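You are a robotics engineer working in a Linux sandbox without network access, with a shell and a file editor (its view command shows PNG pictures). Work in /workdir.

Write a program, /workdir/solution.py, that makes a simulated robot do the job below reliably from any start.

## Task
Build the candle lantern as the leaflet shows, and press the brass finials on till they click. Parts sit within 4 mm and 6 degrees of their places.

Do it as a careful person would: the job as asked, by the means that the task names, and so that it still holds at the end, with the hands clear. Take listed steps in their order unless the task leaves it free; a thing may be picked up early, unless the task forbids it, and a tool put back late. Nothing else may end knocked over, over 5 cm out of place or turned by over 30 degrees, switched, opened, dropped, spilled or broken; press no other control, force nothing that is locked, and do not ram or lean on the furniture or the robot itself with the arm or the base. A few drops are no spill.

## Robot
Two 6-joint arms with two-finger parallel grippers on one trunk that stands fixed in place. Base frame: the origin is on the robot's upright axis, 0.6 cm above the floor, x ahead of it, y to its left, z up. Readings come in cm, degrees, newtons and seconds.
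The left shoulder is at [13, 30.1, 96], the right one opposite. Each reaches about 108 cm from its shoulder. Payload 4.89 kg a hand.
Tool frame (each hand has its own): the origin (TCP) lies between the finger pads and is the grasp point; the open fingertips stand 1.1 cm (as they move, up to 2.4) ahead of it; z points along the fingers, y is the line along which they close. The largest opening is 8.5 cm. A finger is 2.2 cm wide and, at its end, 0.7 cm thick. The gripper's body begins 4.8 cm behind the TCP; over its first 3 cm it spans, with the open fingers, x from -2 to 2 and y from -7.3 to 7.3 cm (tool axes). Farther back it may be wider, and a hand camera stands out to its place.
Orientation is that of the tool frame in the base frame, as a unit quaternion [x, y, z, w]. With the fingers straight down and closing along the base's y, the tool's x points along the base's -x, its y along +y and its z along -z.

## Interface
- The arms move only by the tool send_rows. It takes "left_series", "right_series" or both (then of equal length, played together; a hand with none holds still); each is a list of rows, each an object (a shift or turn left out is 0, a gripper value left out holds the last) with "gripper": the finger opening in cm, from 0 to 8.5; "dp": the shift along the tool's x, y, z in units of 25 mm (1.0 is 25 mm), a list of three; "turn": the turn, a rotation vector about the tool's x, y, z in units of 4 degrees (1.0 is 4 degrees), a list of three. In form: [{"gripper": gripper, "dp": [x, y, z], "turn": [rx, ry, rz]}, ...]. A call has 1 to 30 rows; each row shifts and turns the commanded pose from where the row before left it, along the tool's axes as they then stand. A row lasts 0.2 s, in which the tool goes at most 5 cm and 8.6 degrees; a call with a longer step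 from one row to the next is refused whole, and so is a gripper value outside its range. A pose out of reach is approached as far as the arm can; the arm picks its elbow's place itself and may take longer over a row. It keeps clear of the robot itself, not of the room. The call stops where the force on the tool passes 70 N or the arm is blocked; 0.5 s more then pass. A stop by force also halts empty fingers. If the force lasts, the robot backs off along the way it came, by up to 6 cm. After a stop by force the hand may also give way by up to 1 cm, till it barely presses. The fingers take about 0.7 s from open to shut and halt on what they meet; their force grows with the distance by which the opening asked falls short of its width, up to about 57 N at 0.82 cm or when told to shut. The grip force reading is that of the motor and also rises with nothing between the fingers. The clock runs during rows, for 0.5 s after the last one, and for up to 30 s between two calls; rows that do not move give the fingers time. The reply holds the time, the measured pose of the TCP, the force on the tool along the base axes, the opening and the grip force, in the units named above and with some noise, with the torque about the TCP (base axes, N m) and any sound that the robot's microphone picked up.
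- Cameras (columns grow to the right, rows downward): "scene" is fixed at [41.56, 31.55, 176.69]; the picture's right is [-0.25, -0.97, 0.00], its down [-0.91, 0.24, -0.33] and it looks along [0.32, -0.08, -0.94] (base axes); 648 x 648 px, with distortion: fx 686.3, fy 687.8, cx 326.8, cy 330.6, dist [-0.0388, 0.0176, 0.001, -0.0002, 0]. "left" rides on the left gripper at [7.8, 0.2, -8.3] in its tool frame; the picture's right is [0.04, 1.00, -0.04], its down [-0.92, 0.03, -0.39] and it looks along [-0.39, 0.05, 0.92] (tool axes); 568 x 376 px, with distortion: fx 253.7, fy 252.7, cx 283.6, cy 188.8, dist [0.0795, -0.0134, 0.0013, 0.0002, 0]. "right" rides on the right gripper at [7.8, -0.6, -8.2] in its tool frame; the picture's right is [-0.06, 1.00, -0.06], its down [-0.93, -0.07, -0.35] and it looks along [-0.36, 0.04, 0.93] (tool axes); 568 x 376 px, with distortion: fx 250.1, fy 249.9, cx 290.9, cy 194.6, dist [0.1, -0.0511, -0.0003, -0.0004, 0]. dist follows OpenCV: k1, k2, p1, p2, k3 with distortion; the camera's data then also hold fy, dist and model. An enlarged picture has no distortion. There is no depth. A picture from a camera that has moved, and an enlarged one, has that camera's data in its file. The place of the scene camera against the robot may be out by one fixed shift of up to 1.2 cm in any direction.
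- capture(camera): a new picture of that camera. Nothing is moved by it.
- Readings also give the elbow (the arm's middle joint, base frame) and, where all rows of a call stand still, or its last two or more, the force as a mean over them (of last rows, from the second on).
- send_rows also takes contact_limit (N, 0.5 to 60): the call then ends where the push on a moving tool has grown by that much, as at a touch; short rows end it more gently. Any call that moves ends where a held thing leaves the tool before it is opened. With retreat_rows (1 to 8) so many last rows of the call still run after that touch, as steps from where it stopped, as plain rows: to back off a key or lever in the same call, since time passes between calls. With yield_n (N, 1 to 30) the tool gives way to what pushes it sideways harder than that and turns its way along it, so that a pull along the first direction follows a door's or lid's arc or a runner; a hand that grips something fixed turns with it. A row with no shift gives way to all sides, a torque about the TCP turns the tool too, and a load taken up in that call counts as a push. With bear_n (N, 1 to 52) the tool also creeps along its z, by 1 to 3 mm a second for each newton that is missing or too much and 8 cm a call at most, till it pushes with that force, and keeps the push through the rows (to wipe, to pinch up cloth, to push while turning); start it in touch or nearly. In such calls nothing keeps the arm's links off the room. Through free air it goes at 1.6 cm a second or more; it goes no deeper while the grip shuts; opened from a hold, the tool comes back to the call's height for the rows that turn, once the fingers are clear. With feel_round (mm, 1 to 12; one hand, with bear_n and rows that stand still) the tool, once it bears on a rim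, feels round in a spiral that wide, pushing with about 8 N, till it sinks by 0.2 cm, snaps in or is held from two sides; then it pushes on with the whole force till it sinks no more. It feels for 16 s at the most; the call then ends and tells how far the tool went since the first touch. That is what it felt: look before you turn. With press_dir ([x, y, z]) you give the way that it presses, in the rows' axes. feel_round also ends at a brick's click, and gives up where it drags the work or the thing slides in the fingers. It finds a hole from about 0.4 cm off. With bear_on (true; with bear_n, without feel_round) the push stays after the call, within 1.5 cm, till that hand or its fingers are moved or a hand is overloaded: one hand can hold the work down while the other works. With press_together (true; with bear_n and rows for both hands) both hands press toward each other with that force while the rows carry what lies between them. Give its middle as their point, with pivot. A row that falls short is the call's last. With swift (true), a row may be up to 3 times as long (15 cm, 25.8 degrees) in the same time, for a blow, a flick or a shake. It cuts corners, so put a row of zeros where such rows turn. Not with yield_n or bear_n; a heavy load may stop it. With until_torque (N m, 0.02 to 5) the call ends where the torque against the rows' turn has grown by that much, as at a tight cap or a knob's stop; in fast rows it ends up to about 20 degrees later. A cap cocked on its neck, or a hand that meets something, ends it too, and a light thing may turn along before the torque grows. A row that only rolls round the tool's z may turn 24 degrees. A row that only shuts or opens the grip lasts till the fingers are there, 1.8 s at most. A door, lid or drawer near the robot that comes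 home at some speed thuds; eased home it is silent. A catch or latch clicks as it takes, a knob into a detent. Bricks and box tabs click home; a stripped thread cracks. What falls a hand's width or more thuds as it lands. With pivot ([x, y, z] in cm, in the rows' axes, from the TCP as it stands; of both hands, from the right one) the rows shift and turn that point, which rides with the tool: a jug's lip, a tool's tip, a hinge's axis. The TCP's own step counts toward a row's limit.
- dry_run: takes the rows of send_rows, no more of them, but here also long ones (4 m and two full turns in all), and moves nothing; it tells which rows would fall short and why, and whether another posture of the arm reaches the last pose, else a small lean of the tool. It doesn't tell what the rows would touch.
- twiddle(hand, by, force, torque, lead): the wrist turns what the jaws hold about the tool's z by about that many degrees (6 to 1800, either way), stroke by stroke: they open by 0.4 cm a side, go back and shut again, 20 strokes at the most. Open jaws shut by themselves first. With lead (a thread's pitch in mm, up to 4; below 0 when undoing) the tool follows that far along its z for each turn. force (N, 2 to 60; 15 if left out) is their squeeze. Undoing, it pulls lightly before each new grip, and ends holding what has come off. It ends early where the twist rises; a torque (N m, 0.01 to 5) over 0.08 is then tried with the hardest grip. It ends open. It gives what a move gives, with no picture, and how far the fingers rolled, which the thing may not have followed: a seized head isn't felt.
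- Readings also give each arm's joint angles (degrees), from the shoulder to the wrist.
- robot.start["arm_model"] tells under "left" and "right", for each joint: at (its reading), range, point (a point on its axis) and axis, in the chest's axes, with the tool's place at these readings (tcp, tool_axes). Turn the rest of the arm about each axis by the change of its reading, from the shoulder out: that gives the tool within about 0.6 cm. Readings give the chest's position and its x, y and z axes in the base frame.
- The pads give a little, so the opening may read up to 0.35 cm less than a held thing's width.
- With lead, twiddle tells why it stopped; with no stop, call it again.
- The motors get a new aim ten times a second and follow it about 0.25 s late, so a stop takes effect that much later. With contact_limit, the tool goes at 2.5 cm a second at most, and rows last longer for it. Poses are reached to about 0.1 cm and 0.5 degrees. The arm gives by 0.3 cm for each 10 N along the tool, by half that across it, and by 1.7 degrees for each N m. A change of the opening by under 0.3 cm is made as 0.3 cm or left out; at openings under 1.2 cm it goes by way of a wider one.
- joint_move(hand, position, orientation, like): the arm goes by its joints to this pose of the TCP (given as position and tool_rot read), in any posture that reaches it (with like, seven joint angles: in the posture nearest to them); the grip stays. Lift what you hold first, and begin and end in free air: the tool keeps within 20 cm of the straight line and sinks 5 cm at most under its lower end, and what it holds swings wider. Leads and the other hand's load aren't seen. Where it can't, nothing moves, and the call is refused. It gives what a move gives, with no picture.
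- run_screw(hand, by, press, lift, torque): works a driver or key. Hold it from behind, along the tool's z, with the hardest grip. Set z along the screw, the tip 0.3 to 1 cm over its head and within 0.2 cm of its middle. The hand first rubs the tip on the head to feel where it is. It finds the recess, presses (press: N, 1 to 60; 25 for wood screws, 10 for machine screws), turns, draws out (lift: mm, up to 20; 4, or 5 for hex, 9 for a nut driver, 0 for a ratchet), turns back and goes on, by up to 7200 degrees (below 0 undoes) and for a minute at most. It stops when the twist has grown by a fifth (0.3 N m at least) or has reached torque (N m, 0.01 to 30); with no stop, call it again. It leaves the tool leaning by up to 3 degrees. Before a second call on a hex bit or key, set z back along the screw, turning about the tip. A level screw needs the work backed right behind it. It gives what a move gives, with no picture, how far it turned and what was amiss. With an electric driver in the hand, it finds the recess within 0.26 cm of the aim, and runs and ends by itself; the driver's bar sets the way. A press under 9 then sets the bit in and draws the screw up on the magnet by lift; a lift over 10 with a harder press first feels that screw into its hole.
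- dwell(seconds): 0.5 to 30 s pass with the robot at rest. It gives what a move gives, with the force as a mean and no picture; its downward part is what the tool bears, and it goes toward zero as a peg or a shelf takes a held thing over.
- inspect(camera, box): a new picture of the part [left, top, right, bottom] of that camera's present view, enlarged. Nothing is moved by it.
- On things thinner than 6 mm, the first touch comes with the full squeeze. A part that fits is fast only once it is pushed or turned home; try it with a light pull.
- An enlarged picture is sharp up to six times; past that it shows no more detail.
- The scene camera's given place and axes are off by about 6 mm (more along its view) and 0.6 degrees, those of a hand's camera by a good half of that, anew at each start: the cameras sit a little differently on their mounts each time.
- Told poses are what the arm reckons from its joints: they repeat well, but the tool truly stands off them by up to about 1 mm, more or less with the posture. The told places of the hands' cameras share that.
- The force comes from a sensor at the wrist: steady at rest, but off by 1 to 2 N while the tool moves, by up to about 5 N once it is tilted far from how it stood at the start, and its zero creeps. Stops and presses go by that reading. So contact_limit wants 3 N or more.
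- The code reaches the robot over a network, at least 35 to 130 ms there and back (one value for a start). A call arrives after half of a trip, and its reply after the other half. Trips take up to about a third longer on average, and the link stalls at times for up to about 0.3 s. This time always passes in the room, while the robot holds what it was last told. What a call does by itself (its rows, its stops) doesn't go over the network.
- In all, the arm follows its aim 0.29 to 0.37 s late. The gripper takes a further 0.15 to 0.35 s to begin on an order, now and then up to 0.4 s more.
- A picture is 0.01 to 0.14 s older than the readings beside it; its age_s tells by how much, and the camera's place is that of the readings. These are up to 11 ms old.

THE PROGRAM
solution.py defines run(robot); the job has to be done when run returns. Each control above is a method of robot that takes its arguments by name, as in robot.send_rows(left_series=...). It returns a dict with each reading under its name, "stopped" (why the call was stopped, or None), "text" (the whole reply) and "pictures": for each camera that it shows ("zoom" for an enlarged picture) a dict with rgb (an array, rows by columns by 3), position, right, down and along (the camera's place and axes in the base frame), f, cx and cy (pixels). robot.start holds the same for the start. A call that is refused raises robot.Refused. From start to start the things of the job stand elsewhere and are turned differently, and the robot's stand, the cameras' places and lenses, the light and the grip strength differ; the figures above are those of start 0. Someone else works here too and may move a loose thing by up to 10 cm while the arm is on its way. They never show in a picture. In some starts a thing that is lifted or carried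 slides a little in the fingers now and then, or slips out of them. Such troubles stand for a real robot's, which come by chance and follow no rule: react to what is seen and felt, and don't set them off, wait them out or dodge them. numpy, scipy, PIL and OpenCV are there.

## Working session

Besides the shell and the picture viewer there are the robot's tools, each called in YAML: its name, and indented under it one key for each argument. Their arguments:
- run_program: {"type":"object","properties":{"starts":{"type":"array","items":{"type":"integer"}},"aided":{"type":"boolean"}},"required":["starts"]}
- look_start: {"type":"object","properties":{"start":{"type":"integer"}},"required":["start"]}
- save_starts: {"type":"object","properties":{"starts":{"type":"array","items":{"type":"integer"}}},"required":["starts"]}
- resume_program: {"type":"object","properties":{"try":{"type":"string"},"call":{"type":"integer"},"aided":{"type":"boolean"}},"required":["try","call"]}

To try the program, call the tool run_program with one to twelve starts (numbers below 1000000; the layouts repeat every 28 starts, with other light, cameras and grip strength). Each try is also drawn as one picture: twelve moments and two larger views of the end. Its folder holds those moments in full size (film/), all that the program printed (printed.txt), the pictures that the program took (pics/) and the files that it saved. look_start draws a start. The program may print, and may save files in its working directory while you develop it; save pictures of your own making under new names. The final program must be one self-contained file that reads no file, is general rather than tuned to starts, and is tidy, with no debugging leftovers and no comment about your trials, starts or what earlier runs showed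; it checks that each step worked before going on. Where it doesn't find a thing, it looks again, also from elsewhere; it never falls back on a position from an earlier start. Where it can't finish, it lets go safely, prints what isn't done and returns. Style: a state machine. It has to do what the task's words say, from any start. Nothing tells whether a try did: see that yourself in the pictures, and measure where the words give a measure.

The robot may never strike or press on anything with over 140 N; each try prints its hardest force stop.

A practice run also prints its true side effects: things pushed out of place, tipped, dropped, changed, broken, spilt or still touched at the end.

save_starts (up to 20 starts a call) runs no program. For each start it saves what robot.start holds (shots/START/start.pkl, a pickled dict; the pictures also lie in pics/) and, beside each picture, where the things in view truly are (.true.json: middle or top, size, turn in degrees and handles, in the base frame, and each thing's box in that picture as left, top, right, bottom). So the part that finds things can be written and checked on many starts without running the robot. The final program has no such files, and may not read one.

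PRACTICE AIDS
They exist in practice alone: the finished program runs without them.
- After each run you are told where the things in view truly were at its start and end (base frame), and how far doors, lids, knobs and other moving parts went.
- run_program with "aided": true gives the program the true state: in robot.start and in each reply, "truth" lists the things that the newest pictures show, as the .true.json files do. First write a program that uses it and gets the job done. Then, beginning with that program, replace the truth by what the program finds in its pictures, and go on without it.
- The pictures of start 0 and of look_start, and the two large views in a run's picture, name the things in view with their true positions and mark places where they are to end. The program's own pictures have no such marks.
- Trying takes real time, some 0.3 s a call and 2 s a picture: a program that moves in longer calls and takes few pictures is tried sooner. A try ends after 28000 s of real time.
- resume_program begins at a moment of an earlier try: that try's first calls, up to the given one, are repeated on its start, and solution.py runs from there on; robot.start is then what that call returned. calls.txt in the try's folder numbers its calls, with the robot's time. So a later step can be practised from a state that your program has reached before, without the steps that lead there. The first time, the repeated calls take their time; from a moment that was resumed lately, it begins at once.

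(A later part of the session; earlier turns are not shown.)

```bash
cd /workdir && ls && cat mk.sh && wc -l src/* solution.py && ls runs | tail -20
```

```text
__pycache__
dev.py
ed.py
inj.sh
mk.sh
mont.py
ortho.py
pics
py
rect.py
runs
shots
solution.py
src
src_ctx3
src_ctx4
src_ctx5
src_ctx6
src_ctx7
start0
tmp
#!/bin/bash
# mk.sh [final]
cd /workdir
if [ "$1" = final ]; then cat src/*.py | grep -v '#DEV$' > solution.py; else cat src/*.py > solution.py; fi
python3 -m py_compile solution.py && wc -l solution.py
   112 src/00_head.py
    19 src/05_dev.py
   244 src/10_shapes.py
   167 src/20_arm.py
   276 src/30_fit.py
   253 src/40_cell.py
   159 src/50_setup.py
   395 src/60_survey.py
   391 src/70_plan.py
   346 src/80_steps.py
   351 src/90_job.py
  2713 solution.py
  5426 total
025_start32
025_start34
025_start35
025_start36
025_start38
025_start40
025_start41
025_start42
025_start43
025_start44
025_start45
029_start44
030_start56
030_start58
030_start63
030_start97
031_start114
031_start126
031_start65
031_start85
```

```bash
cd /workdir && cat src/60_survey.py
```

```text
# ---------------------------------------------------------------- finding the parts

# A way to rest: the ranges of the turn about y, of the tilt about x that follows it, and of the lowest point's height.
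Rest = collections.namedtuple("Rest", "turns tilts lifts", defaults=((0, 0),) * 3)
UPRIGHT, LYING, ANYHOW = Rest(), Rest(tilts=(90, 90)), Rest((-90, 90), (0, 130), (-MAT_THICKNESS, 14))
SLAT_RESTS = [UPRIGHT, Rest(tilts=(35, 90), lifts=(0, 2.2)), Rest(tilts=(0, 40), lifts=(0, 1)),
              Rest((90, 90), (0, 90), (0, 1))]
RESTS = dict(base=[UPRIGHT], rack=[UPRIGHT], teal=SLAT_RESTS, red=SLAT_RESTS,
             top=[Rest(lifts=(0, 1)), Rest(tilts=(-25, 25), lifts=(0, 1)), Rest(tilts=(-140, 140))],
             candle=[UPRIGHT, LYING, Rest(tilts=(0, 90), lifts=(0, 3.2))],
             post=[Rest(lifts=(0.3, 0.5)), LYING, UPRIGHT, Rest(tilts=(30, 130), lifts=(0, 2.5))],
             finial=[Rest(tilts=(83, 90)), UPRIGHT, Rest(tilts=(60, 120), lifts=(0, 2.5))])
SEARCH_ORDER = (("base",), ("top",), ("candle",), ("post",), ("rack",), SLATS, ("finial",))

# Where to search, in the mat's frame: the ranges of x and y, and the height of the ground.
GROUNDS = (((-23, 10), (-37, 37), 0.0), ((-26, 24), (-54, 54), -MAT_THICKNESS), ((-12, 9), (-11, 11), 2.3))

# For each colour of the parts: what speaks for or against it, and the widest patch that the parts can make.
LIKES = dict(wood=(dict(wood=1, desk=0.4, mat=-1), 24), wax=(dict(wax=1, pine=0.3, mat=-0.3, desk=-1), 8),
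             grey=(dict(grey=1, wax=0.5, mat=-0.3, pine=-0.8, desk=-1), 5.5), pine=(dict(pine=1, mat=-1, desk=-1), 16),
             teal=(dict(teal=1, mat=-1, desk=-1), 11), red=(dict(red=1, mat=-1, desk=-1), 11),
             brass=(dict(brass=1, pine=0.1, desk=-0.2, mat=-1), 5))


def spins(axis, degrees):
    return Rotation.from_rotvec(np.outer(degrees, axis), degrees=True).as_matrix()


def liking(view, colour, ground):
    """From 100 where a pixel shows a part's colour down to -100 where it shows the bare ground."""
    if colour not in LIKES:
        return np.full(view.rgb.shape[:2], 32, np.int8)
    weights, widest = LIKES[colour]
    value = sum(100 * weights.get(name, -0.25) * view.share(name) for name in PALETTE)
    value *= 1 - view.glare * (colour in PALE)
    radius = widest / 2 * view.f * max(-view.T[2, 2], 0.3) / max(view.T[2, 3] - ground - 8, 5)
    patches = (cv2.blur(view.share(colour), (5, 5)) > 0.4).astype(np.uint8)
    cores = cv2.distanceTransform(patches, cv2.DIST_L2, 3) > radius
    wide = cv2.distanceTransform((~cores).astype(np.uint8), cv2.DIST_L2, 3) < 1.3 * radius
    return np.int8(np.where(wide, np.minimum(value, 0), value))


class Survey:
    """Explains the colours in several views by things, and searches for further things in what is left."""

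    def __init__(self, cell, views, known):
        self.cell, self.views = cell, views
        self.liking = functools.cache(lambda view, colour: liking(view, colour, cell.table))
        self.begin(known)

    def begin(self, known):
        self.known = []
        self.depths = [np.where(view.screened, 0, 1e3).astype(np.float32) for view in self.views]
        self.claims = [np.zeros_like(depth) for depth in self.depths]
        for thing in known:
            self.claim(thing)

    def claim(self, thing):
        self.known.append(thing)
        for view, depths, claims in zip(self.views, self.depths, self.claims):
            for window, depth, colour in view.draw(thing):
                front = depth < depths[window]
                depths[window][front] = depth[front]
                claims[window][front] = self.liking(view, colour)[window][front].clip(0) / 100

    def gains(self, colour):
        """For each view, how much better than by the known things its pixels are explained by this colour."""
        return [self.liking(view, colour) / np.float32(100) - claims for view, claims in zip(self.views, self.claims)]

    def likeliest(self, things):
        """Of some things in exact poses, the one whose edges show best, if they show well. It is claimed."""
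        support = functools.partial(fitness, views=self.views, scenery=self.known)
        things = sorted(things, key=support)[-4:]
        for thing in things:
            fit([(thing, view) for view in self.views], [Play([thing], (0.1, 0.1, 0.4), 2)], self.known, (0.5, 0.2))
        best = max(things, key=support, default=None)
        LOG.say('likeliest', *[(support(t), self.colour_support(t)) for t in things])  #DEV
        if best is None or support(best) < 0.7:
            return []
        self.claim(best)
        return [best]

    def complete(self, wanted):
        """Finds as many as it can of the wanted kinds, trying their usual ways of resting first."""
        given, found = list(self.known), []
        searches = [(kinds, RESTS[kinds[0]][choice], ground)
                    for choice, ground, kinds in itertools.product(range(len(SLAT_RESTS)), GROUNDS, SEARCH_ORDER)
                    if choice < len(RESTS[kinds[0]])]
        searches += [(kinds, ANYHOW, ground) for ground, kinds in itertools.product(GROUNDS[:0:-1], SEARCH_ORDER)
                     if len(RESTS[kinds[0]]) > 1]
        for kinds, rest, (*area, height) in searches:
            shunned = []
            if rest is not ANYHOW:
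                rest = rest._replace(lifts=np.add(rest.lifts, height))
            while len(shunned) < 4:
                missing = collections.Counter(wanted) - collections.Counter(t.kind for t in found)
                guesses = self.guess([k for k in missing.elements() if k in kinds], rest, area, shunned)
                if not guesses:
                    break
                for thing in guesses:
                    self.settle(thing)
                for thing in guesses:
                    (found if self.confirms(thing) else shunned).append(thing)
                self.begin(given + found)
        return found

    def guess(self, kinds, rest, area, shunned):
        """Claims the things of these kinds that the rack's sockets or the colours suggest."""
        guesses = []
        while "post" in kinds and (posts := self.likeliest(self.racked())):
            kinds.remove("post")
            guesses += posts
        while kinds:
            kind = max(kinds, key=kinds.count)
            thing = self.search(kind, rest, area, shunned)
            if thing is None or self.colour_support(thing) < 0.2:
                kinds = [k for k in kinds if k != kind]
            else:
                kinds.remove(kind)
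                guesses.append(thing)
                self.claim(thing)
        return guesses

    def racked(self):
        """Yields posts as they would stand in those of the rack's sockets that are not known to hold one."""
        kit = self.cell.kit
        for rack, (a, b) in itertools.product([t for t in self.known if t.kind == "rack"], QUADRANTS):
            socket = a * (kit.rack_long - kit.rack_margin), b * (kit.rack_wide - kit.rack_margin), kit.rack_height
            post = Thing(kit.solids["post"], rack.T @ pose(socket), "post", rest=RESTS["post"][0])
            if clearance(post.middle[None], 0.0, self.known) > 0.5:
                yield post

    def search(self, kind, rest, area, shunned):
        """The thing of this kind, resting in this way, that explains most of what is left; or None."""
        solid, random = self.cell.kit.solids[kind], self.cell.random
        colour = solid.colours[0]
        gains = self.gains(colour)
        for (view, gain), thing in itertools.product(zip(self.views, gains), shunned):
            for window, depth, _ in view.draw(thing):
                gain[window][np.isfinite(depth) & (gain[window] > 0)] *= 0.8
        skin = random.permutation(solid.skin[solid.skin_colour == colour] - np.r_[solid.centre, 0, 0, 0])
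        corners = solid.vertices[ConvexHull(solid.vertices).vertices] - solid.centre

        def poses(tries):
            """Turns and middles for rows of x, y, lift, heading, tilt and turn."""
            R = Rotation.from_euler("ZXY", tries[:, 3:], degrees=True).as_matrix()
            return R, tries[:, :3] + np.outer(self.cell.table - (R[:, 2] @ corners.T).min(1), EZ)

        low, high = np.array([(-1e3, 1e3), (-1e3, 1e3), rest.lifts, (-1e3, 1e3), rest.tilts, rest.turns]).T
        tries = random.uniform(low, high, (6000 if rest is ANYHOW else 2000, 6))
        R, middles = poses(tries)
        tallest = np.ptp(R[:, 2] @ corners.T, axis=1).max()
        seeds = self.seeds(gains, np.array([*area, np.add(rest.lifts, (0, tallest))]))
        if len(seeds) < 5:
            return None
        spots = np.einsum("nij,nj->ni", R, random.choice(skin, len(tries))[:, :3])
        tries[:, :3] += random.choice(seeds, len(tries)) - 0.7 * spots - middles
        strides = np.array([1, 1, 0.7, 60 / solid.radius, 25, 25])
        for size in np.geomspace(0.9, 0.05, 32 if rest is ANYHOW else 16):
            tries = tries.clip(low, high)
            gain = self.totals(gains, *poses(tries), skin[:round(36 / size ** 0.6)])
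            elite = tries[np.argsort(-gain)[:round(6 + 40 * size)]]
            steps = random.normal(size=(220, 6)) * strides * size * random.choice([0.3, 1], (220, 6))
            better, worse = elite[np.sort(random.integers(len(elite), size=(2, 80)), 0)]
            steps[:80] = 0.2 * steps[:80] + better - worse
            steps[:, 3] += 180 * (random.random(220) < 0.08)
            tries = np.vstack([elite, random.choice(elite, 220) + steps])
        (R,), (p,) = poses(tries[:1])
        return Thing(solid, pose(p - R @ solid.centre, R), kind, rest=rest)

    def seeds(self, gains, space):
        """Points within a space over the mat that show unexplained colour from most sides."""
        points = []
        for view, gain, depths in zip(self.views, gains, self.depths):
            pixels = self.cell.random.permutation(np.argwhere((gain > 0.5) & (depths > 0)))[:2500, ::-1]
            rays = np.column_stack([pixels - view.centre, np.full(len(pixels), view.f)]) @ view.T[:3, :3].T
            drop = self.cell.table + self.cell.random.uniform(*space[2], len(rays)) - view.T[2, 3]
            points.append(view.T[:3, 3] + rays * (drop / rays[:, 2])[:, None])
        points = np.vstack(points)
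        local = apply(inv(self.cell.mat), points)
        points = points[((local >= space[:, 0]) & (local <= space[:, 1])).all(1)][:30000]
        if not len(points):
            return points
        votes = sum(sample(gain * (depths > 0), view.project(points)[None])[0]
                    for view, gain, depths in zip(self.views, gains, self.depths))
        return points[votes >= min(np.percentile(votes, 75), 0.6 * votes.max())]

    def totals(self, maps, R, p, skin):
        """For poses R, p of some skin samples: the maps summed over what is seen of them."""
        total = np.zeros(len(p))
        R, skin = R.astype(np.float32).transpose(0, 2, 1), skin.astype(np.float32)
        points, normals = skin[:, :3] @ R + p[:, None].astype(np.float32), skin[:, 3:] @ R
        for view, depths, values in zip(self.views, self.depths, maps):
            T = view.T.astype(np.float32)
            rows = view.shows(view.project(p), -150)
            if rows.any():
                rays = points[rows] - T[:3, 3]
                local = rays @ T[:3, :3]
                pixels = local[..., :2] / local[..., 2:].clip(0.1) * view.f + view.centre.astype(np.float32)
                weight = (-np.einsum("nkd,nkd->nk", rays, normals[rows]) / np.linalg.norm(rays[:, :1], axis=2)).clip(0)
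                weight *= local[..., 2] < sample(depths, pixels, how=cv2.INTER_NEAREST) + 0.1
                total[rows] += (weight * sample(values, pixels)).sum(1)
        return total / len(skin)

    def colour_support(self, thing):
        """The share of what is seen of an unclaimed thing that has its colour and is not explained otherwise."""
        colour = thing.solid.colours[0]
        skin = thing.solid.skin[thing.solid.skin_colour == colour] - np.r_[thing.solid.centre, 0, 0, 0]
        telling = [np.float32(1 - view.glare * (colour in PALE)) for view in self.views]
        gain, area = (self.totals(maps, thing.T[None, :3, :3], thing.middle[None], skin)
                      for maps in (self.gains(colour), telling))
        return float(gain[0] / (area[0] + 0.01))

    def lookalikes(self, thing, rest):
        """The poses of a thing that its colour alone does not tell apart."""
        R, solid = thing.T[:3, :3], thing.solid
        if thing.kind == "finial":
            tilts = (45, 87, 125, 160) if rest is ANYHOW else (87,)
            turns = [R, np.eye(3)] + [rot(EZ, heading(R[:, 2]) + yaw) @ rot(EX, tilt)
                                      for yaw in range(0, 360, 45) for tilt in tilts]
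        elif thing.kind in SLATS and np.ptp(rest.tilts):
            turns = [R @ rot(EX, tilt) for tilt in (0, 12, -12, 24, -24)]
        else:
            yaws = dict(top=(0, 90), rack=(0, 90), post=(0, 30, 60) if R[2, 2] > 0.9 else (0, 180))
            turns = [rot(EZ, yaw) @ R for yaw in yaws.get(thing.kind, (0,))]
        for R in turns:
            T = pose(thing.middle - R @ solid.centre, R)
            lift = apply(T, solid.vertices)[:, 2].min() - self.cell.table
            yield Thing(solid, shifted(T, (np.clip(lift, *rest.lifts) - lift) * EZ), rest=rest)

    def settle(self, thing):
        """Fits a roughly placed thing by its edges, and returns how well. It is askew only if that fits far better."""
        views = [view for view in self.views if view.shows(view.project(thing.middle), -20)]
        others = [t for t in self.known if t is not thing]
        reaches = (min(0.3 + 0.1 * thing.solid.radius, 1.0), 0.4, 0.2)

        def best_of(trials):
            for trial in trials:
                fit([(trial, view) for view in views], [resting_play(trial)], others, reaches)
            return max(((fitness(trial, views, others), trial) for trial in trials), key=lambda result: result[0])

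        support, usual = best_of(list(self.lookalikes(thing, thing.rest)))
        thing.T = usual.T
        if 0.45 < support < 0.88 and thing.kind not in ("base", "rack"):
            better, askew = best_of([best_of(list(self.lookalikes(thing, ANYHOW)))[1]])
            LOG.say('  freer', thing.kind, support, better, sixD(inv(thing.T) @ askew.T))  #DEV
            if better > max(support + 0.06, 0.75):
                support, thing.T, thing.rest = better, askew.T, ANYHOW
        return support

    def confirms(self, thing):
        """Whether a thing has the right edges and colour, and room to be there. Only then it stays claimed."""
        self.begin([t for t in self.known if t is not thing])
        support, count = edge_support(thing, self.views, self.known)
        sunk = (clearance(thing.middle[None], 0.0, self.cell.fixtures[:1]) < 0.4 or thing.kind in SLATS
                and clearance(apply(thing.T, probes(thing.solid)), 0.0, self.cell.built) < -0.4)
        thing.dbg = (round(support, 2), count, round(self.colour_support(thing), 2), sunk)  #DEV
        if (support < least_support(self.cell, thing) or count < 25 or sunk
                or self.colour_support(thing) < (0.08 if support > 0.8 else 0.2)):
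            REJ.append((thing.kind, thing.dbg))  #DEV
            return False
        self.claim(thing)
        return True

    def adjust(self, things, cameras):
        """Brings the views of these cameras into line with all the things that were found, and fits those anew."""
        groups = [group for group in ([view for view in self.views if view.camera == c] for c in cameras) if group]
        plays = [resting_play(thing) for thing in things] + [Play(group, 0.15, 0.3) for group in groups]
        fit(list(itertools.product(things + [self.cell.base], self.views)), plays, self.known, (0.35, 0.25))
        leaflet = self.cell.fixtures[:1]
        fit(list(itertools.product(leaflet, self.views)), [Play(leaflet, 0.5, 1)], self.known, (1.0, 0.5, 0.3))
        for thing in things:
            self.settle(thing)
        self.begin(list(self.known))


REJ = []  #DEV
def resting_play(thing):
    tilt = min(0.4 + np.ptp(thing.rest.tilts) / 4, 12 if thing.rest is ANYHOW else 6)
    rise = min(0.04 + np.ptp(thing.rest.lifts) / 4, 0.4)
    return Play([thing], (0.5, 0.5, rise), (tilt, tilt, 12), pose(thing.middle))


def least_support(cell, thing):
    """How well a thing's edges have to show: the farther from the mat it is, the likelier it is something else."""
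    x, y, _ = apply(inv(cell.mat), thing.middle)
    return (0.9, 0.72, 0.62)[sum(xs[0] < x < xs[1] and ys[0] < y < ys[1] for xs, ys, _ in GROUNDS[:2])]


def lies_on_base(cell, part):
    return abs(apply(inv(cell.base.T) @ part.T, part.solid.vertices)[:, :2]).max(1).min() < cell.kit.base_half - 0.5


class Field:
    """Distances to whatever the views show of some evidence, in a grid over the mat.

    A cell counts as filled if it stands on filled cells, shows the evidence, and no view sees through it.
    Beyond the flank, it needs no evidence.
    """

    def __init__(self, survey, evidence, space, step, least, flank=np.inf):
        self.back, self.corner, self.step = inv(survey.cell.mat), np.array(space)[:, 0], step
        xs, ys, zs = (np.arange(a, b, step) for a, b in space)
        floor = apply(survey.cell.mat, np.stack(np.meshgrid(xs, ys, [0], indexing="ij"), -1)[:, :, 0])
        shown, clear = np.zeros((2, len(xs), len(ys), len(zs)), np.uint8)
        for view, depths, mask in zip(survey.views, survey.depths, evidence):
            nearest, wider = cv2.erode(depths, np.ones((5, 5))), cv2.dilate(mask, np.ones((3, 3)))
            for k, points in enumerate(floor + z * EZ for z in zs):
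                pixels, depth = view.project(points), (points - view.T[:3, 3]) @ view.T[:3, 2]
                seen = (depth > 3) & (depth < sample(nearest, pixels, how=cv2.INTER_NEAREST))
                shown[..., k] += seen & (sample(mask, pixels) > 0)
                clear[..., k] += seen & (sample(wider, pixels) == 0)
        filled = ((shown > 0) | (abs(ys[:, None]) > flank)) & (3 * clear <= shown)
        filled = ndimage.binary_opening(filled, np.ones((least, least, 1)))
        filled &= np.logical_and.accumulate(filled | (shown + clear == 0), axis=2)
        filled = np.logical_or.accumulate(filled[..., ::-1], axis=2)[..., ::-1]
        self.filled = filled  #DEV
        level = np.dstack([cv2.distanceTransform(np.uint8(~filled[..., k]), cv2.DIST_L2, 0) for k in range(len(zs))])
        cells = np.dstack([np.hypot(level, np.arange(len(zs)) - k).min(2) for k in range(len(zs) + 12)])
        self.distances = np.float32(step * (cells.clip(0, 50) - 0.5))

    def distance(self, points):
        cells = (apply(self.back, points) - self.corner) / self.step
        cells[:, 2] = cells[:, 2].clip(0)
        return ndimage.map_coordinates(self.distances, cells.T, order=1, cval=9.0)


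def map_surroundings(survey, flank):
    """Fields for the small pine holders on the mat and for other things that stand near it."""
    holders, clutter = [], []
    for view, depths, claims in zip(survey.views, survey.depths, survey.claims):
        bare = cv2.erode(depths, np.ones((5, 5))) > 999
        size = view.f * max(-view.T[2, 2], 0.3) / (view.T[2, 3] - survey.cell.table)
        desk, shade = view.share("desk"), tints(cv2.blur(view.rgb, (5, 5)))[..., 2]
        ground = view.share("desk", "wood") * (shade > np.median(shade[desk >= 0.6 * desk.max()]) - 0.3)
        for window, depth, _ in view.draw(survey.cell.ground[-1]):
            np.copyto(ground[window], view.share("desk", "wood", "mat", "pine")[window], where=np.isfinite(depth))
        for masks, mask, least in ((holders, bare & (view.share("pine", "brass") > 0.5), 0.25),
                                   (clutter, ground < 0.4, 1.6)):
            disc = cv2.getStructuringElement(cv2.MORPH_ELLIPSE, (round(least * size) | 1,) * 2)
            mask = cv2.morphologyEx((mask & (claims < 0.3)).astype(np.uint8), cv2.MORPH_OPEN, disc)
            masks.append(cv2.morphologyEx(mask, cv2.MORPH_CLOSE, disc))
    return [Field(survey, holders, ((-23, 10), (-37, 37), (0.3, 1.4)), 0.2, 1),
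            Field(survey, clutter, ((-22, 30), (-76, 76), (0.6, TALLEST)), 0.8, 3, flank)]


def measure_mat(survey):
    """The ranges of x and y over which the views show the mat's colour."""
    grid = np.stack(np.meshgrid(np.arange(-36, 24, 0.5), np.arange(-56, 56, 0.5), [0], indexing="ij"), -1)[:, :, 0]
    points = apply(survey.cell.mat, grid)
    votes = sum(sample((2 * view.share("mat") - 1) * (depths > 999), view.project(points))
                for view, depths in zip(survey.views, survey.depths))
    mat = ndimage.binary_opening(votes > 0.2, np.ones((2, 2)))
    patches, _ = ndimage.label(ndimage.binary_closing(mat, np.ones((1, 23))))
    cells = grid[mat & (patches == np.bincount(patches[patches > 0]).argmax())]
    return np.percentile(cells[:, :2], (0.4, 99.6), axis=0).T


# ---------------------------------------------------------------- the leaflet

LEAFLET_SIZE, LEAFLET_LEAN = (42.0, 29.7), 30.0
TIER_PANELS = (((10.5, 19.5), (18.0, 25.0)), ((-19.5, -10.5), (9.0, 16.0)))  # steps 4 and 5, across and up the sheet


def find_leaflet(cell, views):
    """The sheet that leans behind the mat; x runs along its lower edge, y up its face. None if it is not seen."""
    width, height = LEAFLET_SIZE
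    sheet = Solid([(block((-width / 2, width / 2), (0, height), (-0.2, 0)), "")], spacing=0.8)
    R, results = rot(EZ, -90) @ rot(EX, 90 - LEAFLET_LEAN), []
    for x, y in itertools.product((12, 16), (-4, 0, 4)):
        leaflet = Thing(sheet, cell.mat @ pose((x, y, 0.4 - MAT_THICKNESS), R), "leaflet")
        play = Play([leaflet], (2, 2, 0.4), (0, 1, 1), pose(leaflet.T[:3, 3], cell.mat[:3, :3]))
        fit([(leaflet, view) for view in views], [play], cell.built, (4, 1.5, 0.6, 0.3))
        support, count = edge_support(leaflet, views, cell.built)
        results.append((support * count / (count + 40), leaflet))
    support, leaflet = max(results, key=lambda result: result[0])
    return leaflet if support > 0.45 else None


def read_tiers(leaflet, views):
    """The colours of the lower and the upper tier, from the slats that steps 4 and 5 add. None if unclear."""
    leads = []
    for across, up in TIER_PANELS:
        grid = np.stack(np.meshgrid(np.arange(*across, 0.1), np.arange(*up, 0.1), [0]), -1)[:, :, 0]
        total = 0.0
        for view in views:
            redness = tints(view.rgb)[..., 0] - view.mat_tint[0]
            marks = ((redness < -0.45) * 1.0 - (redness > 0.45)) * ~view.screened
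            total += sample(marks.astype(np.float32), view.project(apply(leaflet.T, grid))).mean()
        leads.append(total)
    print("tiers", np.round(leads, 3))  #DEV
    if leads[0] * leads[1] >= 0 or abs(leads[0] - leads[1]) < 0.04:
        return None
    return ("teal", "red") if leads[0] > 0 else ("red", "teal")
```

```bash
cd /workdir && cat src/90_job.py
```

```text
# ---------------------------------------------------------------- the job

class State(enum.Enum):
    """Each state is carried out by the method of Job with its name, which returns the next state."""
    CALIBRATE = enum.auto()
    READ_LEAFLET = enum.auto()
    SURVEY = enum.auto()
    PREPARE = enum.auto()
    PLAN = enum.auto()
    PICK = enum.auto()
    SLIDE = enum.auto()
    NUDGE = enum.auto()
    CARRY = enum.auto()
    PUT = enum.auto()
    CHECK = enum.auto()
    PRESS = enum.auto()
    RECOVER = enum.auto()
    REPLAN = enum.auto()
    SET_DOWN = enum.auto()
    FINISH = enum.auto()
    END = enum.auto()


class Job:
    """The state machine that builds the lantern."""

    PATIENCE = 8  # setbacks in a row
    MOVES = 30    # moves planned without a part going in
    NUDGES = 4    # likewise
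    PRESSES = 3   # tries to make one finial click

    def __init__(self, robot):
        self.cell = Cell(robot)
        self.todo = None       # the leaflet's steps that are left
        self.unclicked = {}    # the finials that sit loose on their pegs, and how often each was pressed
        self.pick_hold = self.put_hold = None
        self.step = None       # the step that the present move completes, if it does
        self.set_aside = []
        self.setbacks = 0      # since a part last went in
        self.moves = 0         # likewise
        self.nudges = 0        # likewise
        self.misses = 0        # since the last pick
        self.old_clicks = 0    # those heard before the newest part was put on

    def run(self):
        state = State.CALIBRATE
        while state is not State.END:
            LOG.say(state.name, 'cpu', round(time.process_time()))  #DEV
            try:
                state = getattr(self, state.name.lower())()
            except Setback as setback:
                print(LOG.n, end=' '); LOG.say('SETBACK', setback)  #DEV
                print(f"{state.name.lower()}: {setback}")
                self.setbacks += 1
                state = State.RECOVER if self.setbacks <= self.PATIENCE else State.FINISH

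    @property
    def arm(self):
        return self.put_hold.arm

    @property
    def holding(self):
        return any(arm.load for arm in self.cell.arms.values())

    @property
    def clicks(self):
        return sum(arm.clicks for arm in self.cell.arms.values())

    @property
    def next_steps(self):
        return [step for step in self.todo if step.kind == self.todo[0].kind]

    @property
    def whim(self):
        """After a setback, some chance enters the choice of grips, so that a bad one is not tried over and over."""
        return 8.0 * max(self.setbacks - 1, 0)

    def calibrate(self):
        cell = self.cell
        first_sight(cell)
        arm = calibrate(cell, self.setbacks)
        cell.park(arm)
        onlookers = ("scene", cell.other(arm).name)
        for camera in onlookers:
            if not calibrate_onlooker(cell, camera):
                raise Setback(f"the {camera} camera does not show the base")
        cell.onlookers, self.setbacks = onlookers, 0
        return State.READ_LEAFLET

    def read_leaflet(self):
        cell = self.cell
        views = look_at_leaflet(cell, self.setbacks)
        leaflet = find_leaflet(cell, views)
        tiers = leaflet and (read_tiers(leaflet, views[:1]) or read_tiers(leaflet, views))
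        if not tiers:
            raise Setback("the leaflet could not be read")
        cell.fixtures = [leaflet]
        self.todo, self.setbacks = leaflet_steps(cell.kit, tiers), 0
        return State.SURVEY

    def survey(self):
        take_stock(self.cell, self.todo, self.setbacks)
        self.tick_off()
        return State.PREPARE

    def tick_off(self):
        """Counts a loose part as built in if it sits in one of the next places. Returns whether one does."""
        cell = self.cell
        for step, part in itertools.product(self.next_steps, cell.loose):
            if part.kind == step.kind and is_seated(part, cell.base.T @ step.seat):
                part.T = cell.base.T @ step.seat
                cell.loose.remove(part)
                cell.built.append(part)
                if part.kind == "finial":
                    self.unclicked[part] = 0
                self.todo = [other for other in self.todo if other is not step]
                self.setbacks = self.moves = self.nudges = 0
                LOG.fresh = True  #DEV
                return True
        return False

    def prepare(self):
        """Before the first post goes in: draws the base within reach, and clears the parts that it would hem in."""
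        cell = self.cell
        if len(cell.built) > 1:
            return State.PLAN
        place, in_way = base_place(cell, self.todo)
        for part in itertools.chain(in_way, hemmed_in(cell, place, self.todo)):
            if self.begin_aside(part):
                return State.PICK
        if place is not cell.base.T and not in_way:
            here = Spot(cell.base.T, 0.0, part=cell.base)
            if self.begin(Planner(cell, "base", [here], [Spot(place, 0.0)], whim=self.whim).first_move()):
                return State.PICK
        return State.PLAN

    def begin(self, move, step=None, goal=None):
        if self.moves >= self.MOVES:
            raise Setback("too many moves have led nowhere")
        if move is not None:
            self.moves += 1
            self.pick_hold, self.put_hold = move[0], move[-1]
            self.step = step if self.put_hold.spot is goal else None
            LOG.say('move', self.arm.name, move[0].spot.part and move[0].spot.part.kind, self.step and self.step.kind, *[(angle_between(h.T[:3, 2], -EZ), h.opening - h.grip.width) for h in move], *[self.arm.kin.joints(h.T).round() for h in move], sixD(move[0].grip.T))  #DEV
        return move is not None

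    def begin_aside(self, part):
        """Looks for a way to put a part aside, unless that has been done with it several times."""
        if self.set_aside.count(part) > 2 or not self.begin(move_aside(self.cell, part, self.whim)):
            return False
        self.set_aside.append(part)
        return True

    def begin_step(self, starts, held=None):
        """Looks for a way to bring a part to one of the next places."""
        for step in self.next_steps[:2 + self.setbacks]:
            goal = seat_of(self.cell.base.T, step)
            if self.begin(Planner(self.cell, step.kind, starts, [goal], held, self.whim).first_move(), step, goal):
                return True
        return False

    def plan(self):
        """Plans the next move toward the leaflet's next step; a part that is in the way is dealt with first."""
        cell = self.cell
        if any(count < self.PRESSES for count in self.unclicked.values()):
            return State.PRESS
        if not self.todo:
            return State.FINISH
        kind = self.todo[0].kind
        if kind == LOG.STOP: return State.FINISH  #DEV
        strays = [part for part in cell.loose if lies_on_base(cell, part)]
        parts = [part for part in strays or cell.loose if part.kind == kind]
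        if not parts and not strays:
            raise Setback(f"no {NAMES[kind]} is to be seen")
        if parts and self.begin_step([spot_of(cell, part) for part in parts]):
            return State.PICK
        stuck = list(strays or parts)
        for part in stuck:
            if (strays or part not in parts) and self.begin_aside(part):
                return State.PICK
            stuck += [other for other in blockers(cell, part) if other not in stuck]
        return State.NUDGE

    def nudge(self):
        """Pushes a part into the open if, after a second look, it still lies too near something to be gripped."""
        cell, kind = self.cell, self.todo[0].kind
        cell.misgrips.clear()
        for part in cell.loose if self.setbacks and self.nudges < self.NUDGES else ():
            if part.kind == kind and (stroke := nudge_stroke(cell, part)):
                LOG.say('nudge', stroke[0].name, sixD(stroke[1]), sixD(stroke[2]))  #DEV
                self.nudges += 1
                push_along(cell, *stroke)
                cell.loose.remove(part)
                return State.SURVEY
        raise Setback(f"there is no way to bring a {NAMES[kind]} to its place")

    def pick(self):
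        """Measures the part from close by, grips it and lifts it free."""
        cell, (arm, spot, grip, T, opening) = self.cell, self.pick_hold
        part, before = spot.part, spot.part.T
        cell.take_up(arm, [T, self.put_hold.T])
        cell.travel(arm, standoff(T, grip), opening)
        sight_part(cell, arm, part)
        T = part.T @ inv(before) @ T
        if not alike(T, self.pick_hold.T, 0.3, 4):
            return State.PREPARE
        cell.misgrips.append(T)
        close_on(arm, T, grip, part)
        cell.misgrips.clear()
        if part is cell.base:
            return State.SLIDE
        cell.loose.remove(part)
        part.T = inv(arm.at) @ T @ inv(grip.T)
        arm.load, self.misses = part, 0
        glide(arm, shifted(T, spot.lead * EZ), 0.8)
        return State.CARRY

    def slide(self):
        """Draws the bare base over the mat."""
        arm, grip, start = self.arm, self.put_hold.grip, self.arm.at
        try:
            creep(arm, shifted(self.put_hold.T, (arm.aim[2, 3] - self.put_hold.T[2, 3]) * EZ), limit=2 * TOUCH)
        finally:
            put_lantern(self.cell, arm.at @ inv(start) @ self.cell.base.T)
            let_go(arm, grip, self.put_hold.opening)
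        sight_part(self.cell, arm, self.cell.base)
        return State.PLAN

    def target(self):
        """The tool pose that puts the load, as it sits in the fingers, at its spot."""
        arm, spot, grip, T, _ = self.put_hold
        now = seat_of(self.cell.base.T, self.step).T if self.step else spot.T
        return now @ inv(spot.T) @ T @ inv(grip.T) @ inv(arm.load.T)

    def carry(self):
        """Brings the load over its spot and measures it there."""
        cell, arm, lead = self.cell, self.arm, self.put_hold.spot.lead
        for _ in range(3):
            before = self.target()
            cell.travel(arm, arm.kin.nearest(shifted(before, (lead + 2) * EZ)))
            sight_load(cell, arm, self.step is not None)
            if not alike(self.put_hold.T, self.target(), 1.5, 8):
                return State.REPLAN
            if alike(before, self.target(), 0.6, 5):
                return State.PUT
        raise Setback(f"the {NAMES[arm.load.kind]} keeps sliding in the fingers")

    def put(self):
        """Lowers the load into its place, or onto a bare place, and lets go."""
        cell, (arm, spot, grip, _, opening) = self.cell, self.put_hold
        part, T, self.old_clicks = arm.load, self.target(), self.clicks
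        entry = shifted(T, spot.lead * EZ)
        glide(arm, entry)
        (insert if self.step else creep)(arm, shifted(T, -0.05 * EZ))
        LOG.say('put', arm.at[:3, 3] - T[:3, 3], gap(arm.at, T))  #DEV
        if arm.at[2, 3] - T[2, 3] > 0.55:
            glide(arm, entry)
            raise Setback(f"the {NAMES[part.kind]} did not go in")
        part.T, arm.load = arm.at @ part.T, None
        let_go(arm, grip, opening)
        if self.step:
            return State.CHECK
        part.T = self.put_hold.T @ inv(grip.T)
        part.rest = Rest(lifts=(outline([part])[:, 2].min() - cell.table,) * 2)
        cell.loose.append(part)
        return State.SURVEY if self.misses else State.PREPARE

    def check(self):
        """Looks whether the part sits in its place; if not, it counts as loose again."""
        self.cell.loose.append(sight_seated(self.cell, self.arm, self.step))
        if not self.tick_off():
            raise Setback(f"the {NAMES[self.step.kind]} does not sit right")
        return State.PLAN

    def press(self):
        """Presses a finial home with the shut fingertips. An easy one may have clicked as it was put on."""
        cell = self.cell
        finial = min(self.unclicked, key=self.unclicked.get)
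        arm, T = press_pose(cell, finial, 10.0 * self.unclicked[finial])
        self.unclicked[finial] += 1
        LOG.say('presser', arm.name, angle_between(T[:3, 2], -EZ), arm.kin.joints(T).round())  #DEV
        before = finial.middle
        cell.go(arm, shifted(T, 2.5 * EZ), 0)
        sight_lantern(cell, arm, finial, cell.built)
        press_home(arm, shifted(T, finial.middle - before))
        if self.clicks == self.old_clicks:
            raise Setback("the finial did not click")
        del self.unclicked[finial]
        return State.PLAN

    def recover(self):
        """Goes back as far as the setback calls for."""
        cell = self.cell
        if not cell.onlookers:
            return State.CALIBRATE
        if self.todo is None:
            return State.READ_LEAFLET
        self.misses += 1
        if self.holding and self.misses == 1:
            find_lantern(cell, [cell.look(camera, cell.patch((-20, 14), (-20, 20))) for camera in cell.lenses])
            return State.CARRY
        for arm in cell.arms.values():
            lift_clear(cell, arm)
        if self.holding:
            return State.REPLAN if self.misses == 2 else State.SET_DOWN
        return State.SURVEY

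    def replan(self):
        """Plans anew from the grip as it is now: to the part's place or, after setbacks, back onto the mat."""
        load = self.arm.load
        held = self.arm, grip_at(load.solid, inv(load.T), self.put_hold.grip.width)
        onward = self.misses < 2 and load.kind == self.todo[0].kind and self.begin_step([], held)
        if onward or self.begin(move_aside(self.cell, load, self.whim, held)):
            self.cell.take_up(self.arm, [self.put_hold.T])
            return State.CARRY
        return State.SET_DOWN

    def set_down(self):
        set_down(self.cell, self.arm)
        return State.SURVEY

    def finish(self):
        """Lets go of what is held, takes the hands clear and tells what is not done."""
        cell = self.cell
        for arm in sorted(cell.arms.values(), key=lambda a: gap(a.at, cell.mat)[0]) if cell.built else ():
            with contextlib.suppress(Setback):
                if arm.load:
                    lift_clear(cell, arm)
                    set_down(cell, arm)
            with contextlib.suppress(Setback):
                lift_clear(cell, arm)
                cell.park(arm)
        if self.todo is None:
            print("Not done: no part of the lantern has been put in.")
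            return State.END
        counts = collections.Counter(step.kind for step in self.todo)
        left = [f"{count} x {NAMES[kind]} not put in" for kind, count in counts.items()]
        left += [f"{len(self.unclicked)} x finial not heard to click"] * bool(self.unclicked)
        print(f"Not done: {', '.join(left)}." if left else "The lantern is built, and all four finials clicked.")
        print('t', round(LOG.t), 'n', LOG.n, 'cpu', round(time.process_time()))  #DEV
        return State.END


def run(robot):
    job = Job(robot)  #DEV
    try: return job.run()  #DEV
    except Exception: return traceback.print_exc(file=sys.stdout)  #DEV
    finally: LOG.save(job.cell)  #DEV
    Job(robot).run()
```

```bash
cd /workdir && cat tmp/first.py && free -m
```

```text
from dev import *
# first survey of runs, again
WANT=['top','candle','rack']+['post','teal','red','finial']*4
for name in sys.argv[1:]:
    r=Run(name);b,c,views=next(surveys(r));t0=time.time()
    s=Survey(c,views,c.things());f=s.complete(WANT)
    print(name,len(f),round(time.time()-t0),list((collections.Counter(WANT)-collections.Counter(t.kind for t in f)).elements()),[(t.kind,apply(inv(c.mat),t.middle).round().tolist(),t.dbg) for t in f if t.dbg[0]<.72 or t.dbg[2]<.3],dict(collections.Counter(r[0] for r in REJ)),flush=True);REJ.clear()
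               total        used        free      shared  buff/cache   available
Mem:            3983         356        3261          13         602        3627
Swap:              0           0           0
```

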